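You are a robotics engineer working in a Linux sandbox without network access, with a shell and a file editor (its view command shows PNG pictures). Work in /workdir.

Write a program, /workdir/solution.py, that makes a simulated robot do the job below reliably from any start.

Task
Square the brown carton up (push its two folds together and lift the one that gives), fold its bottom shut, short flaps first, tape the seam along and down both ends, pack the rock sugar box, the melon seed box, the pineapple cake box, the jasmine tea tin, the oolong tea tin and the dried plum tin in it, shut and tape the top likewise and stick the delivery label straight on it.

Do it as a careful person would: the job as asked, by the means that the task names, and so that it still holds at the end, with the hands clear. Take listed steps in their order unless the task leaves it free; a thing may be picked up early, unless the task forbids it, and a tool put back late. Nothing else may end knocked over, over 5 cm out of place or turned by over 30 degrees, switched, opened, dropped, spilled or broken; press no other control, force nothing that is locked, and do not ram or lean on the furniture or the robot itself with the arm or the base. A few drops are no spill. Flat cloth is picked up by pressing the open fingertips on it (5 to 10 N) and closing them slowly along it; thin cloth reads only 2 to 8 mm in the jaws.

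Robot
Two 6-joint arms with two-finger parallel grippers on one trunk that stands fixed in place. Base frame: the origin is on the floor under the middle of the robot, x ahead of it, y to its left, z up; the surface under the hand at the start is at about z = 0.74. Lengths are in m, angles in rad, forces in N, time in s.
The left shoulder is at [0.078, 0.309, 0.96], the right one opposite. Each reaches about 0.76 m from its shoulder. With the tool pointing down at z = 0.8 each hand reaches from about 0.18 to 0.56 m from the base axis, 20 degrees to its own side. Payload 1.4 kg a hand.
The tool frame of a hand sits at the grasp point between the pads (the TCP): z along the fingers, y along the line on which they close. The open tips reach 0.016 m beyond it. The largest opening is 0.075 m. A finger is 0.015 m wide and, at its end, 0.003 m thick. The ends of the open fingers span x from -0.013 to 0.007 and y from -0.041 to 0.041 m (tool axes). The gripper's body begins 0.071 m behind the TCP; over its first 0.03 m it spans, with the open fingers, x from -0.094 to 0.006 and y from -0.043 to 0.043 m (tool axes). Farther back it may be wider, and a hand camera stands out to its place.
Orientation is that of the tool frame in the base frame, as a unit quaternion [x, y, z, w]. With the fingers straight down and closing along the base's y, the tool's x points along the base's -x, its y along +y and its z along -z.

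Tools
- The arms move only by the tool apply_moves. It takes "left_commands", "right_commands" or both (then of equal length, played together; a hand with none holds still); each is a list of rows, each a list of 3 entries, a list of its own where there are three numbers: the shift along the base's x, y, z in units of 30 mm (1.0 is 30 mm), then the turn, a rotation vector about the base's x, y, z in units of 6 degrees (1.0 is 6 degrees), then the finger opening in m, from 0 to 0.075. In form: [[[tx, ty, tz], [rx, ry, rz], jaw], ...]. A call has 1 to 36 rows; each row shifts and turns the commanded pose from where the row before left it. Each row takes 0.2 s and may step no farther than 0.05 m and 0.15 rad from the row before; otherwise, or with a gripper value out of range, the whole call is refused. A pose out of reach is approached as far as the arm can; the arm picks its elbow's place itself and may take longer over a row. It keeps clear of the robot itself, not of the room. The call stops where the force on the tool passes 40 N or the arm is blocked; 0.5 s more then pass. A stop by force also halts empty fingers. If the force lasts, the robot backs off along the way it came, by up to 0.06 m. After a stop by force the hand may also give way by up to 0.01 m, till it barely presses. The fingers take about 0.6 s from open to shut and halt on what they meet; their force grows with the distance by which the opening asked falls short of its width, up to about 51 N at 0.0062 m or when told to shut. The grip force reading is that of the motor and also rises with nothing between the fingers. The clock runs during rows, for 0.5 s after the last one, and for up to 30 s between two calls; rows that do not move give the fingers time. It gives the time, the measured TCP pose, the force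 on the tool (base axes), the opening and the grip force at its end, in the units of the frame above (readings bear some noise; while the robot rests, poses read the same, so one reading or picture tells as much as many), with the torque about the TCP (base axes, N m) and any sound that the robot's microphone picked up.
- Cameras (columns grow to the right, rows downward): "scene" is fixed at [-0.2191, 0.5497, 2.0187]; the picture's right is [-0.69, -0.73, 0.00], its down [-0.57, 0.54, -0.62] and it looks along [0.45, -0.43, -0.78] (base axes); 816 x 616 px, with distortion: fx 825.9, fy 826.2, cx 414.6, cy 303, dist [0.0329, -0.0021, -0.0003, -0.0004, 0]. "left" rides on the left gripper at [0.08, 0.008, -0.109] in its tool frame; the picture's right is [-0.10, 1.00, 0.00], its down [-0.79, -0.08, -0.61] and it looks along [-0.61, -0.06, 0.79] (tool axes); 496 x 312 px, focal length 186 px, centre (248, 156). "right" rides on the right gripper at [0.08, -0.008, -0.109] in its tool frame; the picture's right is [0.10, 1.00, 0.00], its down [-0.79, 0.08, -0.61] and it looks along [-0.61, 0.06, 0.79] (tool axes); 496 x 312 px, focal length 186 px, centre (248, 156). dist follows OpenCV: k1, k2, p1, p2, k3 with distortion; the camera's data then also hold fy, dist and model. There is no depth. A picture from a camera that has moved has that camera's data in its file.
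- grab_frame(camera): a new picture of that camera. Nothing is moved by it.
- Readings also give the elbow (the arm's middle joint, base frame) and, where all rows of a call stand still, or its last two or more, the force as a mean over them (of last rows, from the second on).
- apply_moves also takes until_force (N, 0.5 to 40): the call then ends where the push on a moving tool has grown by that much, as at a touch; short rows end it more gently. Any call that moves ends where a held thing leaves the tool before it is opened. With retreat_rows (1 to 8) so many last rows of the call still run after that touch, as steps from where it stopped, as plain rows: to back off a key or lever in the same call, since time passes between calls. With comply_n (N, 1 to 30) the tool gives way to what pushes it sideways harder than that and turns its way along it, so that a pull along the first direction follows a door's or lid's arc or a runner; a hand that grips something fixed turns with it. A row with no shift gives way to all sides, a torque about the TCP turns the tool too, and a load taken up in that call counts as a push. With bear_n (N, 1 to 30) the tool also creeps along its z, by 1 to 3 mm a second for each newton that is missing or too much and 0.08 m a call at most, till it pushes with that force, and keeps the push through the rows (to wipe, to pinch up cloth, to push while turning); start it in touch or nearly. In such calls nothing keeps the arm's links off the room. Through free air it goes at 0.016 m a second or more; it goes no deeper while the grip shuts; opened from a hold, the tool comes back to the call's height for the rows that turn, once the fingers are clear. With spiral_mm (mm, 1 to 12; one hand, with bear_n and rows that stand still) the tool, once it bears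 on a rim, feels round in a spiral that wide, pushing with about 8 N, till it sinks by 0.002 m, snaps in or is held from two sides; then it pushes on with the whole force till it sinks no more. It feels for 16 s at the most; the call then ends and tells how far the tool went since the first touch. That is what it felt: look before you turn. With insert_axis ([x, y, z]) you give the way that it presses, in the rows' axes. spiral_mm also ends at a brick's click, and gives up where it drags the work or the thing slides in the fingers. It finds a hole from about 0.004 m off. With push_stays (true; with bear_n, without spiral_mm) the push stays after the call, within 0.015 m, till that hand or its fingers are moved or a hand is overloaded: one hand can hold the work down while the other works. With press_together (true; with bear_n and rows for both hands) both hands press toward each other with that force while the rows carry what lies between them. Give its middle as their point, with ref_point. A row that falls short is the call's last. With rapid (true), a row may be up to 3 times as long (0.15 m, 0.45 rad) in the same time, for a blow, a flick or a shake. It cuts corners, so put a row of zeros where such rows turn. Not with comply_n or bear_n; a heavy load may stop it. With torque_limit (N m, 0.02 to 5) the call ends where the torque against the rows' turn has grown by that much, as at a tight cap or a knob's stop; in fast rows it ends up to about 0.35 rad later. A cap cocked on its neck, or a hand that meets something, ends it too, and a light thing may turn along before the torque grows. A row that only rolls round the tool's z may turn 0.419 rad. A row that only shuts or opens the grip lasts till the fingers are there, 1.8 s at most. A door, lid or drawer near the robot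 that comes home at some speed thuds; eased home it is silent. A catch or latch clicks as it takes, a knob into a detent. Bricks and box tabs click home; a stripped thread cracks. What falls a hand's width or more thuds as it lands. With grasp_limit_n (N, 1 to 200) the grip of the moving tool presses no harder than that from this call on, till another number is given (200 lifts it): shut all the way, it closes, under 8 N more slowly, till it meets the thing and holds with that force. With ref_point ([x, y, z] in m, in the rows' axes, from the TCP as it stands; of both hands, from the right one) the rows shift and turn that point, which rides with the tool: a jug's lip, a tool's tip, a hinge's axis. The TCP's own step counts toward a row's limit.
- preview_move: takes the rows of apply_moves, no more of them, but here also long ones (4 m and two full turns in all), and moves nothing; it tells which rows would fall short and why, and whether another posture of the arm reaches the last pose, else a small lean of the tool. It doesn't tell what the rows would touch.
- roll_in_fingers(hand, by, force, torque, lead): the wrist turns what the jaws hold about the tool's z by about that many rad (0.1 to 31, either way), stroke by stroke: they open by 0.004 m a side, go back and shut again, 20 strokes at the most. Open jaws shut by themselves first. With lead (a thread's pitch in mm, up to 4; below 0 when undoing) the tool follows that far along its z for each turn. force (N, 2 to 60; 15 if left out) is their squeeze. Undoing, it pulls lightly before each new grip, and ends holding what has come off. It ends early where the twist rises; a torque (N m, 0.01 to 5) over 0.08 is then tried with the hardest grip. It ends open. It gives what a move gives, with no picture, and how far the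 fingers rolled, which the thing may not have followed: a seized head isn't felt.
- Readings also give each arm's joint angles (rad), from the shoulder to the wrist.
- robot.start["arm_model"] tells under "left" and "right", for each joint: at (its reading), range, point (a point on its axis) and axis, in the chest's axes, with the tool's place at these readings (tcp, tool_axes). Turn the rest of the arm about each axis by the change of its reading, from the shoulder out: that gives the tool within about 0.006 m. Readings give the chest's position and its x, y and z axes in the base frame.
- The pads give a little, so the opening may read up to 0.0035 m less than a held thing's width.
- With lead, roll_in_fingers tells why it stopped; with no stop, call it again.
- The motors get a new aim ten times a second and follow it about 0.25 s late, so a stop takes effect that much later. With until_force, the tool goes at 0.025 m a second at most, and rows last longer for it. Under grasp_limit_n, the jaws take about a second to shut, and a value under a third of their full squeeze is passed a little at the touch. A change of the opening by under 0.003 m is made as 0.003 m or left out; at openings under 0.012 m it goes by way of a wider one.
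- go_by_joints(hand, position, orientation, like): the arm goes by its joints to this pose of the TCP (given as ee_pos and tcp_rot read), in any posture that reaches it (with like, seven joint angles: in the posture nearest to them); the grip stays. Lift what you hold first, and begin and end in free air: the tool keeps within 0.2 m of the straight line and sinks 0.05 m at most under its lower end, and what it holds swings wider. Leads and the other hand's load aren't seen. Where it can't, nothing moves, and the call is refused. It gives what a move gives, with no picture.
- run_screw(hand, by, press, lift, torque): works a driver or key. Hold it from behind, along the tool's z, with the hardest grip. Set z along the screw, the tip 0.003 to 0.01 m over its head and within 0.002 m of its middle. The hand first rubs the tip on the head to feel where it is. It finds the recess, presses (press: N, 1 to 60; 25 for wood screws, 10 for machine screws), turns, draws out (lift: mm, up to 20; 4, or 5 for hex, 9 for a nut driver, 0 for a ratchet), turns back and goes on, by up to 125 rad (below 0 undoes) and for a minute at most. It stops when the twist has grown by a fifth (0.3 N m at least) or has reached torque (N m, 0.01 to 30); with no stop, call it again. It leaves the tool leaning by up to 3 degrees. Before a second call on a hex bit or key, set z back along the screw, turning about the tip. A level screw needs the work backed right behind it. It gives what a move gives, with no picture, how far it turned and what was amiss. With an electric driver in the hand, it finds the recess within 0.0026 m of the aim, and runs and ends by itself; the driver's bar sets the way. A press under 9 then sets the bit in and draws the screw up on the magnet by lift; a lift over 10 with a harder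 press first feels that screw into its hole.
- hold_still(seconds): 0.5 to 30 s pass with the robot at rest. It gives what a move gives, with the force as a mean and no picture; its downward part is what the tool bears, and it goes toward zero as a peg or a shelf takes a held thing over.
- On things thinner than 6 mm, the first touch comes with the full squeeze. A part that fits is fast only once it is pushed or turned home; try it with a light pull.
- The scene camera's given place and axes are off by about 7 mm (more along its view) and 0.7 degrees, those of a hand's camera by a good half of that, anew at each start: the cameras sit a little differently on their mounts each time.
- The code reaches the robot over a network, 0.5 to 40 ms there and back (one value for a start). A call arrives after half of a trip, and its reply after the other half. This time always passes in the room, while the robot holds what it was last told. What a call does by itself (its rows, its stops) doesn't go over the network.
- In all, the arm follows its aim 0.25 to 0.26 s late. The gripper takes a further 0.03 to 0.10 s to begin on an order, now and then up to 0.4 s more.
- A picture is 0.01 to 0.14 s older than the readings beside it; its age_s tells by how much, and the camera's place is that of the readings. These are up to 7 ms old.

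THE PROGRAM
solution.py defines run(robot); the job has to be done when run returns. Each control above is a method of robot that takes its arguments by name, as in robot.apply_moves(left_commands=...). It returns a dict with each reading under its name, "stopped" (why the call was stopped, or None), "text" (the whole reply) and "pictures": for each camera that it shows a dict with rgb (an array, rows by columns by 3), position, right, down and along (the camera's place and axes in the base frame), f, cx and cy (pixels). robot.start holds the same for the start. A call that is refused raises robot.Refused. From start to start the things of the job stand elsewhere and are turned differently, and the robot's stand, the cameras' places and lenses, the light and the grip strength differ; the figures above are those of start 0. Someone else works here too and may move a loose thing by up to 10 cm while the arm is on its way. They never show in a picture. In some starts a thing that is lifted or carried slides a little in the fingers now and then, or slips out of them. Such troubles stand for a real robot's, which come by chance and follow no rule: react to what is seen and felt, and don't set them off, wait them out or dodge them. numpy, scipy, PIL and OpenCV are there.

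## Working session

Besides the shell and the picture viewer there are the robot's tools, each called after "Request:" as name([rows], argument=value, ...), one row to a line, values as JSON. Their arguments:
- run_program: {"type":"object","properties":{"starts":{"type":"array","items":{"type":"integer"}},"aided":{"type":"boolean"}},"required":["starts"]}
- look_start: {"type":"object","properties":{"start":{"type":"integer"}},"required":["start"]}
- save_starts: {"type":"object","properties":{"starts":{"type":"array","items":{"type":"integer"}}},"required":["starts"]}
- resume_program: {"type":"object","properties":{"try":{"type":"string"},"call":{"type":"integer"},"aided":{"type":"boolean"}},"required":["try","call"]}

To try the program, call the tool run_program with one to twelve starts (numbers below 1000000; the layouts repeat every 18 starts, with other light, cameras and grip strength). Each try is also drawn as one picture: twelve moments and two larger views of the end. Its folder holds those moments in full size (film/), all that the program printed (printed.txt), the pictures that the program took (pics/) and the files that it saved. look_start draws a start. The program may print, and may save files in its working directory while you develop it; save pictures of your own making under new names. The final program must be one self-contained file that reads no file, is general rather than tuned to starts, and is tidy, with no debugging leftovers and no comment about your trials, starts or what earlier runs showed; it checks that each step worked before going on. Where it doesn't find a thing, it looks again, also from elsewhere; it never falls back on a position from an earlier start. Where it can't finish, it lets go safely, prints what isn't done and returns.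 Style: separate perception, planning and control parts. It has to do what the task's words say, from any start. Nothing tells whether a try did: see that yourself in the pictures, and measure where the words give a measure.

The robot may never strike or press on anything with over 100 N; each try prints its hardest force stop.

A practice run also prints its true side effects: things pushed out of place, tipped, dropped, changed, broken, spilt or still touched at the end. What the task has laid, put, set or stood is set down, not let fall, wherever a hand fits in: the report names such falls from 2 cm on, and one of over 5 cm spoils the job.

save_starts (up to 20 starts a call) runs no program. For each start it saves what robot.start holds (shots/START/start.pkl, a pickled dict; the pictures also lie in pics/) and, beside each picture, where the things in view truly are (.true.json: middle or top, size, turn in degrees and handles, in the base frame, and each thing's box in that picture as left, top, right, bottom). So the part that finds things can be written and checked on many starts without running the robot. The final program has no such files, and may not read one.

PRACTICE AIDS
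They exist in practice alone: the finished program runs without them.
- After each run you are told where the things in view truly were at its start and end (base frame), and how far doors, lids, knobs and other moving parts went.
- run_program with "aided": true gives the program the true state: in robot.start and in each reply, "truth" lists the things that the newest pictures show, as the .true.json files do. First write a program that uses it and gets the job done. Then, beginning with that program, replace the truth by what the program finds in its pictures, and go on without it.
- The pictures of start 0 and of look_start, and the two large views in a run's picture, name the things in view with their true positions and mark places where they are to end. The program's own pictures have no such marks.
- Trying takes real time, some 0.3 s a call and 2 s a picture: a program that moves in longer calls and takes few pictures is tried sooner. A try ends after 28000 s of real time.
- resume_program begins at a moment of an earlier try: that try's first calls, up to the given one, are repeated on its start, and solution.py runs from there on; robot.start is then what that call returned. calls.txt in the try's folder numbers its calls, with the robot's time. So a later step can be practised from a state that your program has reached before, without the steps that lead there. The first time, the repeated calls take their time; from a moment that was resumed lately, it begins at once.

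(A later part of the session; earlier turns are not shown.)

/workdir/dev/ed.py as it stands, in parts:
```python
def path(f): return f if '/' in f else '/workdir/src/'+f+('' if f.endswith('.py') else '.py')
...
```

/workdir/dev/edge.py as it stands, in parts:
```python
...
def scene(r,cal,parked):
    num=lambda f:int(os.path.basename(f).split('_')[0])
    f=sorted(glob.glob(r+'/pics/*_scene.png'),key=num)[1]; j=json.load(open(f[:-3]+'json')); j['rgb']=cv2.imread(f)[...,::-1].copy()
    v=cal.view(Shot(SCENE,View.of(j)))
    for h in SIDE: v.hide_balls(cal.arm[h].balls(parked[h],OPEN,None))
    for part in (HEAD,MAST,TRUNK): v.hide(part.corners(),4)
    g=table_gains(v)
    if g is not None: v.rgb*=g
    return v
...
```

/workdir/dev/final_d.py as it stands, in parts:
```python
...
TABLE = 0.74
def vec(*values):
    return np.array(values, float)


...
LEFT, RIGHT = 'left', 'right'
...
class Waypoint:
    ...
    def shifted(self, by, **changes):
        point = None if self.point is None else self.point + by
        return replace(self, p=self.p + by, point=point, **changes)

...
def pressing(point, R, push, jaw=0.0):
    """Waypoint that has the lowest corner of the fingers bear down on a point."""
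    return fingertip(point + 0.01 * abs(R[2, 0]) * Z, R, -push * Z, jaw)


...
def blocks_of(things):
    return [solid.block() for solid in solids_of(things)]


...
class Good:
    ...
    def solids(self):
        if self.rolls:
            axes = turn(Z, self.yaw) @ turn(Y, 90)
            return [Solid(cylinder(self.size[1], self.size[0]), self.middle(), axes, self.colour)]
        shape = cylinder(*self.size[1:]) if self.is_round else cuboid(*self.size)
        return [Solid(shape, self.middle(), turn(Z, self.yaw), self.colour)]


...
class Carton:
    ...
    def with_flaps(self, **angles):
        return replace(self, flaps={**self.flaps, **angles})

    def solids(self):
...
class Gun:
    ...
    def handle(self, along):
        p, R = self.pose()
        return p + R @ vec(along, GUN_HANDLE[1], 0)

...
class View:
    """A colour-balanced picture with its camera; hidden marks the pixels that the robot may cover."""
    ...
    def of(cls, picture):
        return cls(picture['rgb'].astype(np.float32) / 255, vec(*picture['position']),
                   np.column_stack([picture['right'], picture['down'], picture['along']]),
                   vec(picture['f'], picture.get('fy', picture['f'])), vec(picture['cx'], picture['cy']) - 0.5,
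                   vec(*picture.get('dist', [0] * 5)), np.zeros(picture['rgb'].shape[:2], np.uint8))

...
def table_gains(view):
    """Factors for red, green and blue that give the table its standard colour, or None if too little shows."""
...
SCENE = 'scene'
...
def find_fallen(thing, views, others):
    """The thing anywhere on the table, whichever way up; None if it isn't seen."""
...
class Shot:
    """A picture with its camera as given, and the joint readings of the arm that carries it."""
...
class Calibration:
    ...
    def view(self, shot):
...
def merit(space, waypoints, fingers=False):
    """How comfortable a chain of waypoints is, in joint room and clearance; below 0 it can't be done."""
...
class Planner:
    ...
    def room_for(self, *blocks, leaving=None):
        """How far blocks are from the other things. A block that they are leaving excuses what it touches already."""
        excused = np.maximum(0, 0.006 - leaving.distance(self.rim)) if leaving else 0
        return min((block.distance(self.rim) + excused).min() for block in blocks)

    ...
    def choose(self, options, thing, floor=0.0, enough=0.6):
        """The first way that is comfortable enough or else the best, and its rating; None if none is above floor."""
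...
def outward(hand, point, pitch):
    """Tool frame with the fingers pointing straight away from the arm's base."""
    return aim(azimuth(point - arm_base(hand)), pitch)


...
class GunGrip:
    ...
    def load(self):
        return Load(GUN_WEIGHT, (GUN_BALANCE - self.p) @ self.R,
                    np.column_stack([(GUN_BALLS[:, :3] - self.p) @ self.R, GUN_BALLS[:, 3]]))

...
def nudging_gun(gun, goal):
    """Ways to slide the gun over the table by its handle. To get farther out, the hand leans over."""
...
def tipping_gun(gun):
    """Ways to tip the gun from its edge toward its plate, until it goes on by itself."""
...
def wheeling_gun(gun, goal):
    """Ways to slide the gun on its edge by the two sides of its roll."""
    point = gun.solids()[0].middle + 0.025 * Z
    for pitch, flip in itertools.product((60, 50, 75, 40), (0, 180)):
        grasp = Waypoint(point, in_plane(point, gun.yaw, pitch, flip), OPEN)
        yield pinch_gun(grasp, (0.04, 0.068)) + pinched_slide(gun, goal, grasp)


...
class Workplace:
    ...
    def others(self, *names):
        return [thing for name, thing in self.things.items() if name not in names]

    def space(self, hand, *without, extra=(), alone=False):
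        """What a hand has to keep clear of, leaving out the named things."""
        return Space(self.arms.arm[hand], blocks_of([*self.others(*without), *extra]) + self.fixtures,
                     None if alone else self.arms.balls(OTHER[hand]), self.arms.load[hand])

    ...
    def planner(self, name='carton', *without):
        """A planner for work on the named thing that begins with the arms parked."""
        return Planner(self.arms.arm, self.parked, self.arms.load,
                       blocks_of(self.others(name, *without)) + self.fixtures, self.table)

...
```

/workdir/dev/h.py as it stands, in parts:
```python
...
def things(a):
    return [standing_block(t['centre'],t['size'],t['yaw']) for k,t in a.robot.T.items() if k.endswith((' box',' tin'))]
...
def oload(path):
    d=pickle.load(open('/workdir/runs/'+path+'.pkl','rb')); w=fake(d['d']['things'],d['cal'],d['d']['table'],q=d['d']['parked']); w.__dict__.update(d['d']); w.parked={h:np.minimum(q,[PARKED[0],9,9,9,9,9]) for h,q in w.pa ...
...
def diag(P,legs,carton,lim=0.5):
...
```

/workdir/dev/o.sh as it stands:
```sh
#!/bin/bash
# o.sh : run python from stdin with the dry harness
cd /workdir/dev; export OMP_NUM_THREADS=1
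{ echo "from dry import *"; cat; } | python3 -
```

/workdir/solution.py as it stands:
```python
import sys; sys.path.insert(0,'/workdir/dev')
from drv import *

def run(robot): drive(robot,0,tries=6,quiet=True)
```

Request:
run_program(starts=[186], aided=true)

```text
start 186: the program ran to its end; ended at 2154 s after 982 calls; force stops 0; side effects: none; picture: runs/143_start186/film.png
truly, at the start (base frame, m): brown carton middle [0.45, -0.204, 0.742], turned -71.0 degrees; rock sugar box middle [0.365, 0.137, 0.758], turned -10.0 degrees; brown carton inside top [0.408, -0.219, 0.818], turned -71.0 degrees; melon seed box middle [0.485, 0.147, 0.759], turned 136.0 degrees; pineapple cake box middle [0.649, 0.107, 0.755], turned -103.0 degrees; jasmine tea tin middle [0.415, 0.01, 0.76], turned 158.0 degrees; oolong tea tin middle [0.76, 0.069, 0.76], turned -36.0 degrees; dried plum tin middle [0.538, -0.003, 0.757], turned 33.0 degrees; delivery label middle [0.656, -0.058, 0.815], turned -97.0 degrees; brown carton left bottom flap middle [0.358, -0.198, 0.748], turned to 0.0 degrees (shut 90.0, open 0.0); brown carton front bottom flap middle [0.366, -0.233, 0.742], turned to 0.0 degrees (shut 90.0, open 0.0); brown carton left wall middle [0.439, -0.171, 0.748], turned to 2.0 degrees (shut 90.0, open 0.0); brown carton back bottom flap middle [0.414, -0.375, 0.751], turned to 0.0 degrees (shut 90.0, open 0.0); brown carton back wall middle [0.498, -0.346, 0.751], turned to 178.0 degrees (shut 90.0, open 0.0); brown carton left top flap middle [0.519, -0.144, 0.748], turned to 0.0 degrees (shut 90.0, open 0.0); brown carton front top flap middle [0.534, -0.176, 0.742], turned to 0.0 degrees (shut 90.0, open 0.0)
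truly, at the end (base frame, m): brown carton middle [0.444, 0.04, 0.792], turned -118.0 degrees; brown carton inside top [0.376, 0.076, 0.748], turned -118.0 degrees; oolong tea tin middle [0.319, 0.03, 0.801], turned -154.0 degrees; delivery label middle [0.405, 0.06, 0.845], turned -28.0 degrees; brown carton left top flap middle [0.411, 0.14, 0.838], turned to 92.0 degrees (shut 90.0, open 0.0); brown carton back top flap middle [0.341, 0.092, 0.843], turned to 89.9 degrees (shut 90.0, open 0.0); brown carton left wall middle [0.429, 0.174, 0.792], turned to 88.9 degrees (shut 90.0, open 0.0)
truly, parts that move: brown carton left bottom flap turns from 90 (shut) to 0 (open) degrees: 0 at the start, 0 to 155 on the way, 89.9 at the end; brown carton front bottom flap turns from 90 (shut) to 0 (open) degrees: 0 at the start, -2.7 to 90.4 on the way, 90 at the end; brown carton left wall turns from 90 (shut) to 0 (open) degrees: 2 at the start, 2 to 96.1 on the way, 88.9 at the end; brown carton back bottom flap turns from 90 (shut) to 0 (open) degrees: 0 at the start, 0 to 90.3 on the way, 90 at the end; brown carton back wall turns from 90 (shut) to 0 (open) degrees: 178 at the start, 45 to 178 on the way, 91.1 at the end; brown carton left top flap turns from 90 (shut) to 0 (open) degrees: 0 at the start, -1.5 to 153.6 on the way, 92 at the end; brown carton front top flap turns from 90 (shut) to 0 (open) degrees: 0 at the start, -1.9 to 90.3 on the way, 90.1 at the end; brown carton back top flap turns from 90 (shut) to 0 (open) degrees: 0 at the start, -2.2 to 90.3 on the way, 89.9 at the end
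DONE recovered at [424, 448, 534, 558, 604, 670]
```

```bash
cd /workdir && cp dev/final_d.py solution.py && timeout 200 dev/o.sh <<'E'
import glob,os,json
w=dry(oload('143_start186/3')); cal=w.eyes.calibration
r='/workdir/runs/142_start186'; num=lambda f:int(os.path.basename(f).split('_')[0])
f=sorted(glob.glob(r+'/pics/*_scene.png'),key=num)[-3]; j=json.load(open(f[:-3]+'json')); j['rgb']=cv2.imread(f)[...,::-1].copy()
v=cal.view(Shot(SCENE,View.of(j))); v.rgb*=table_gains(v)
w.things['carton']=replace(w.carton,place=vec(0.42,-0.105,TABLE),yaw=-45).with_flaps(near=46,far=46)
g=find_fallen(replace(w.things['gun'],place=vec(0.6,-0.35,TABLE)),[v],w.others('gun')); print(g)
P=w.planner('gun'); print('room',P.room_for(*blocks_of([g])),'roll',g.solids()[0].middle,'handle',g.handle(-0.1))
print('nudge',P.choose(nudging_gun(g,g),g,-3)[1],'wheel',P.choose(wheeling_gun(g,g),g,-3)[1],'tip',P.choose(tipping_gun(g),g,-3)[1])
for name,ways in (('nudge',nudging_gun(g,g)),('wheel',wheeling_gun(g,g))):
    legs=P.choose(ways,g,-9)[0]
    if legs: print(name); diag(P,legs,g)
top=g.solids()[0].middle+0.054*Z
for pitch in (30,40,50,62):
    x=pressing(top,outward(RIGHT,top,pitch),8); print(pitch,merit(w.space(RIGHT,'gun'),[x,x.shifted(0.05*Z)],True))
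E
```

```text
Gun(place=array([ 0.656, -0.377,  0.74 ]), yaw=np.float64(118.18606954827945), roll=np.float64(-88.60080781731696), rise=np.float64(22.095625499787676))
room 0.03253715548550369 roll [ 0.638 -0.344  0.796] handle [ 0.703 -0.465  0.77 ]
nudge -0.6015593970009103 wheel -0.7915067266212745 tip -3
nudge
 leg 0 rightq -0.59 #0 q [ -15.   82.   14.   51.   83. -128.] aim [ -15.   82.   14.   51.   83. -128.]
 leg 1 rightq -0.58 #0 q [ -15.   84.   28.   36.   83. -128.] aim [ -15.   84.   28.   36.   83. -128.]
 leg 1 rightc -0.02 #0 table/self ball 0
 leg 2 rightq -0.58 #0 q [ -15.   84.   28.   36.   83. -128.] aim [ -15.   84.   28.   36.   83. -128.]
 leg 2 rightc -0.02 #0 block 2 [ 0.7  -0.45  0.77] ball 23/44
 leg 3 rightq -0.60 #0 q [ -15.   84.   28.   36.   83. -128.] aim [ -15.   83.   27.   33.   83. -128.]
 leg 4 rightq -0.58 #0 q [ -15.   84.   28.   36.   83. -128.] aim [ -15.   84.   28.   36.   83. -128.]
 leg 4 rightc -0.02 #0 table/self ball 0
 leg 5 rightq -0.59 #0 q [ -15.   82.   14.   51.   83. -128.] aim [ -15.   82.   14.   51.   83. -128.]
wheel
 leg 0 rightq 0.17 #0 q [   8.   63.   38.   66.  122. -115.] aim [   8.   63.   38.   66.  122. -115.]
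 leg 0 rightc 0.36 #0 block 3 [ 0.6  -0.28  0.89] ball 13/44
 leg 1 rightq 0.17 #0 q [   8.   65.   51.   50.  122. -115.] aim [   8.   65.   51.   50.  122. -115.]
 leg 1 rightc -0.79 #0 block 4 [ 0.61 -0.3   0.86] ball 25/44
 leg 2 rightq 0.17 #0 q [   8.   65.   51.   50.  122. -115.] aim [   8.   65.   51.   50.  122. -115.]
 leg 2 rightc -0.79 #0 block 4 [ 0.61 -0.3   0.86] ball 25/44
 leg 3 rightq 0.17 #0 q [   8.   65.   51.   50.  122. -115.] aim [   8.   64.   51.   49.  124. -115.]
 leg 4 rightq 0.17 #0 q [   8.   65.   51.   50.  122. -115.] aim [   8.   65.   51.   50.  122. -115.]
 leg 4 rightc -0.79 #0 block 4 [ 0.61 -0.3   0.86] ball 25/44
 leg 5 rightq 0.17 #0 q [   8.   63.   38.   66.  122. -115.] aim [   8.   63.   38.   66.  122. -115.]
30 1.0
40 1.0
50 1.0
62 0.061312301236641595
```

```bash
cd /workdir && cmp solution.py runs/142_start192/solution.py && echo "same as the file of run 142" && python3 -c "import solution; print(solution.run)" && grep -n -E "^(import|from) " solution.py && grep -n -i -E "pickle|truth|/workdir|imwrite|[^_]open\(|start [0-9]|run [0-9]|TODO|debug" solution.py; grep -c "left the tool" runs/142_start*/printed.txt; grep -c "passed its limit" runs/142_start*/printed.txt | grep -v ":0"
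```

```text
same as the file of run 142
<function run at 0x7fca82db8c20>
7:import contextlib
8:import functools
9:import itertools
10:import math
11:from dataclasses import dataclass, field, replace
13:import cv2
14:import numpy as np
15:from scipy.sparse.csgraph import dijkstra
16:from scipy.spatial.transform import Rotation
runs/142_start181/printed.txt:3
runs/142_start182/printed.txt:1
runs/142_start183/printed.txt:0
runs/142_start184/printed.txt:2
runs/142_start185/printed.txt:0
runs/142_start186/printed.txt:1
runs/142_start187/printed.txt:1
runs/142_start188/printed.txt:0
runs/142_start189/printed.txt:2
runs/142_start190/printed.txt:0
runs/142_start191/printed.txt:1
runs/142_start192/printed.txt:0
runs/142_start187/printed.txt:2
runs/142_start192/printed.txt:1
```

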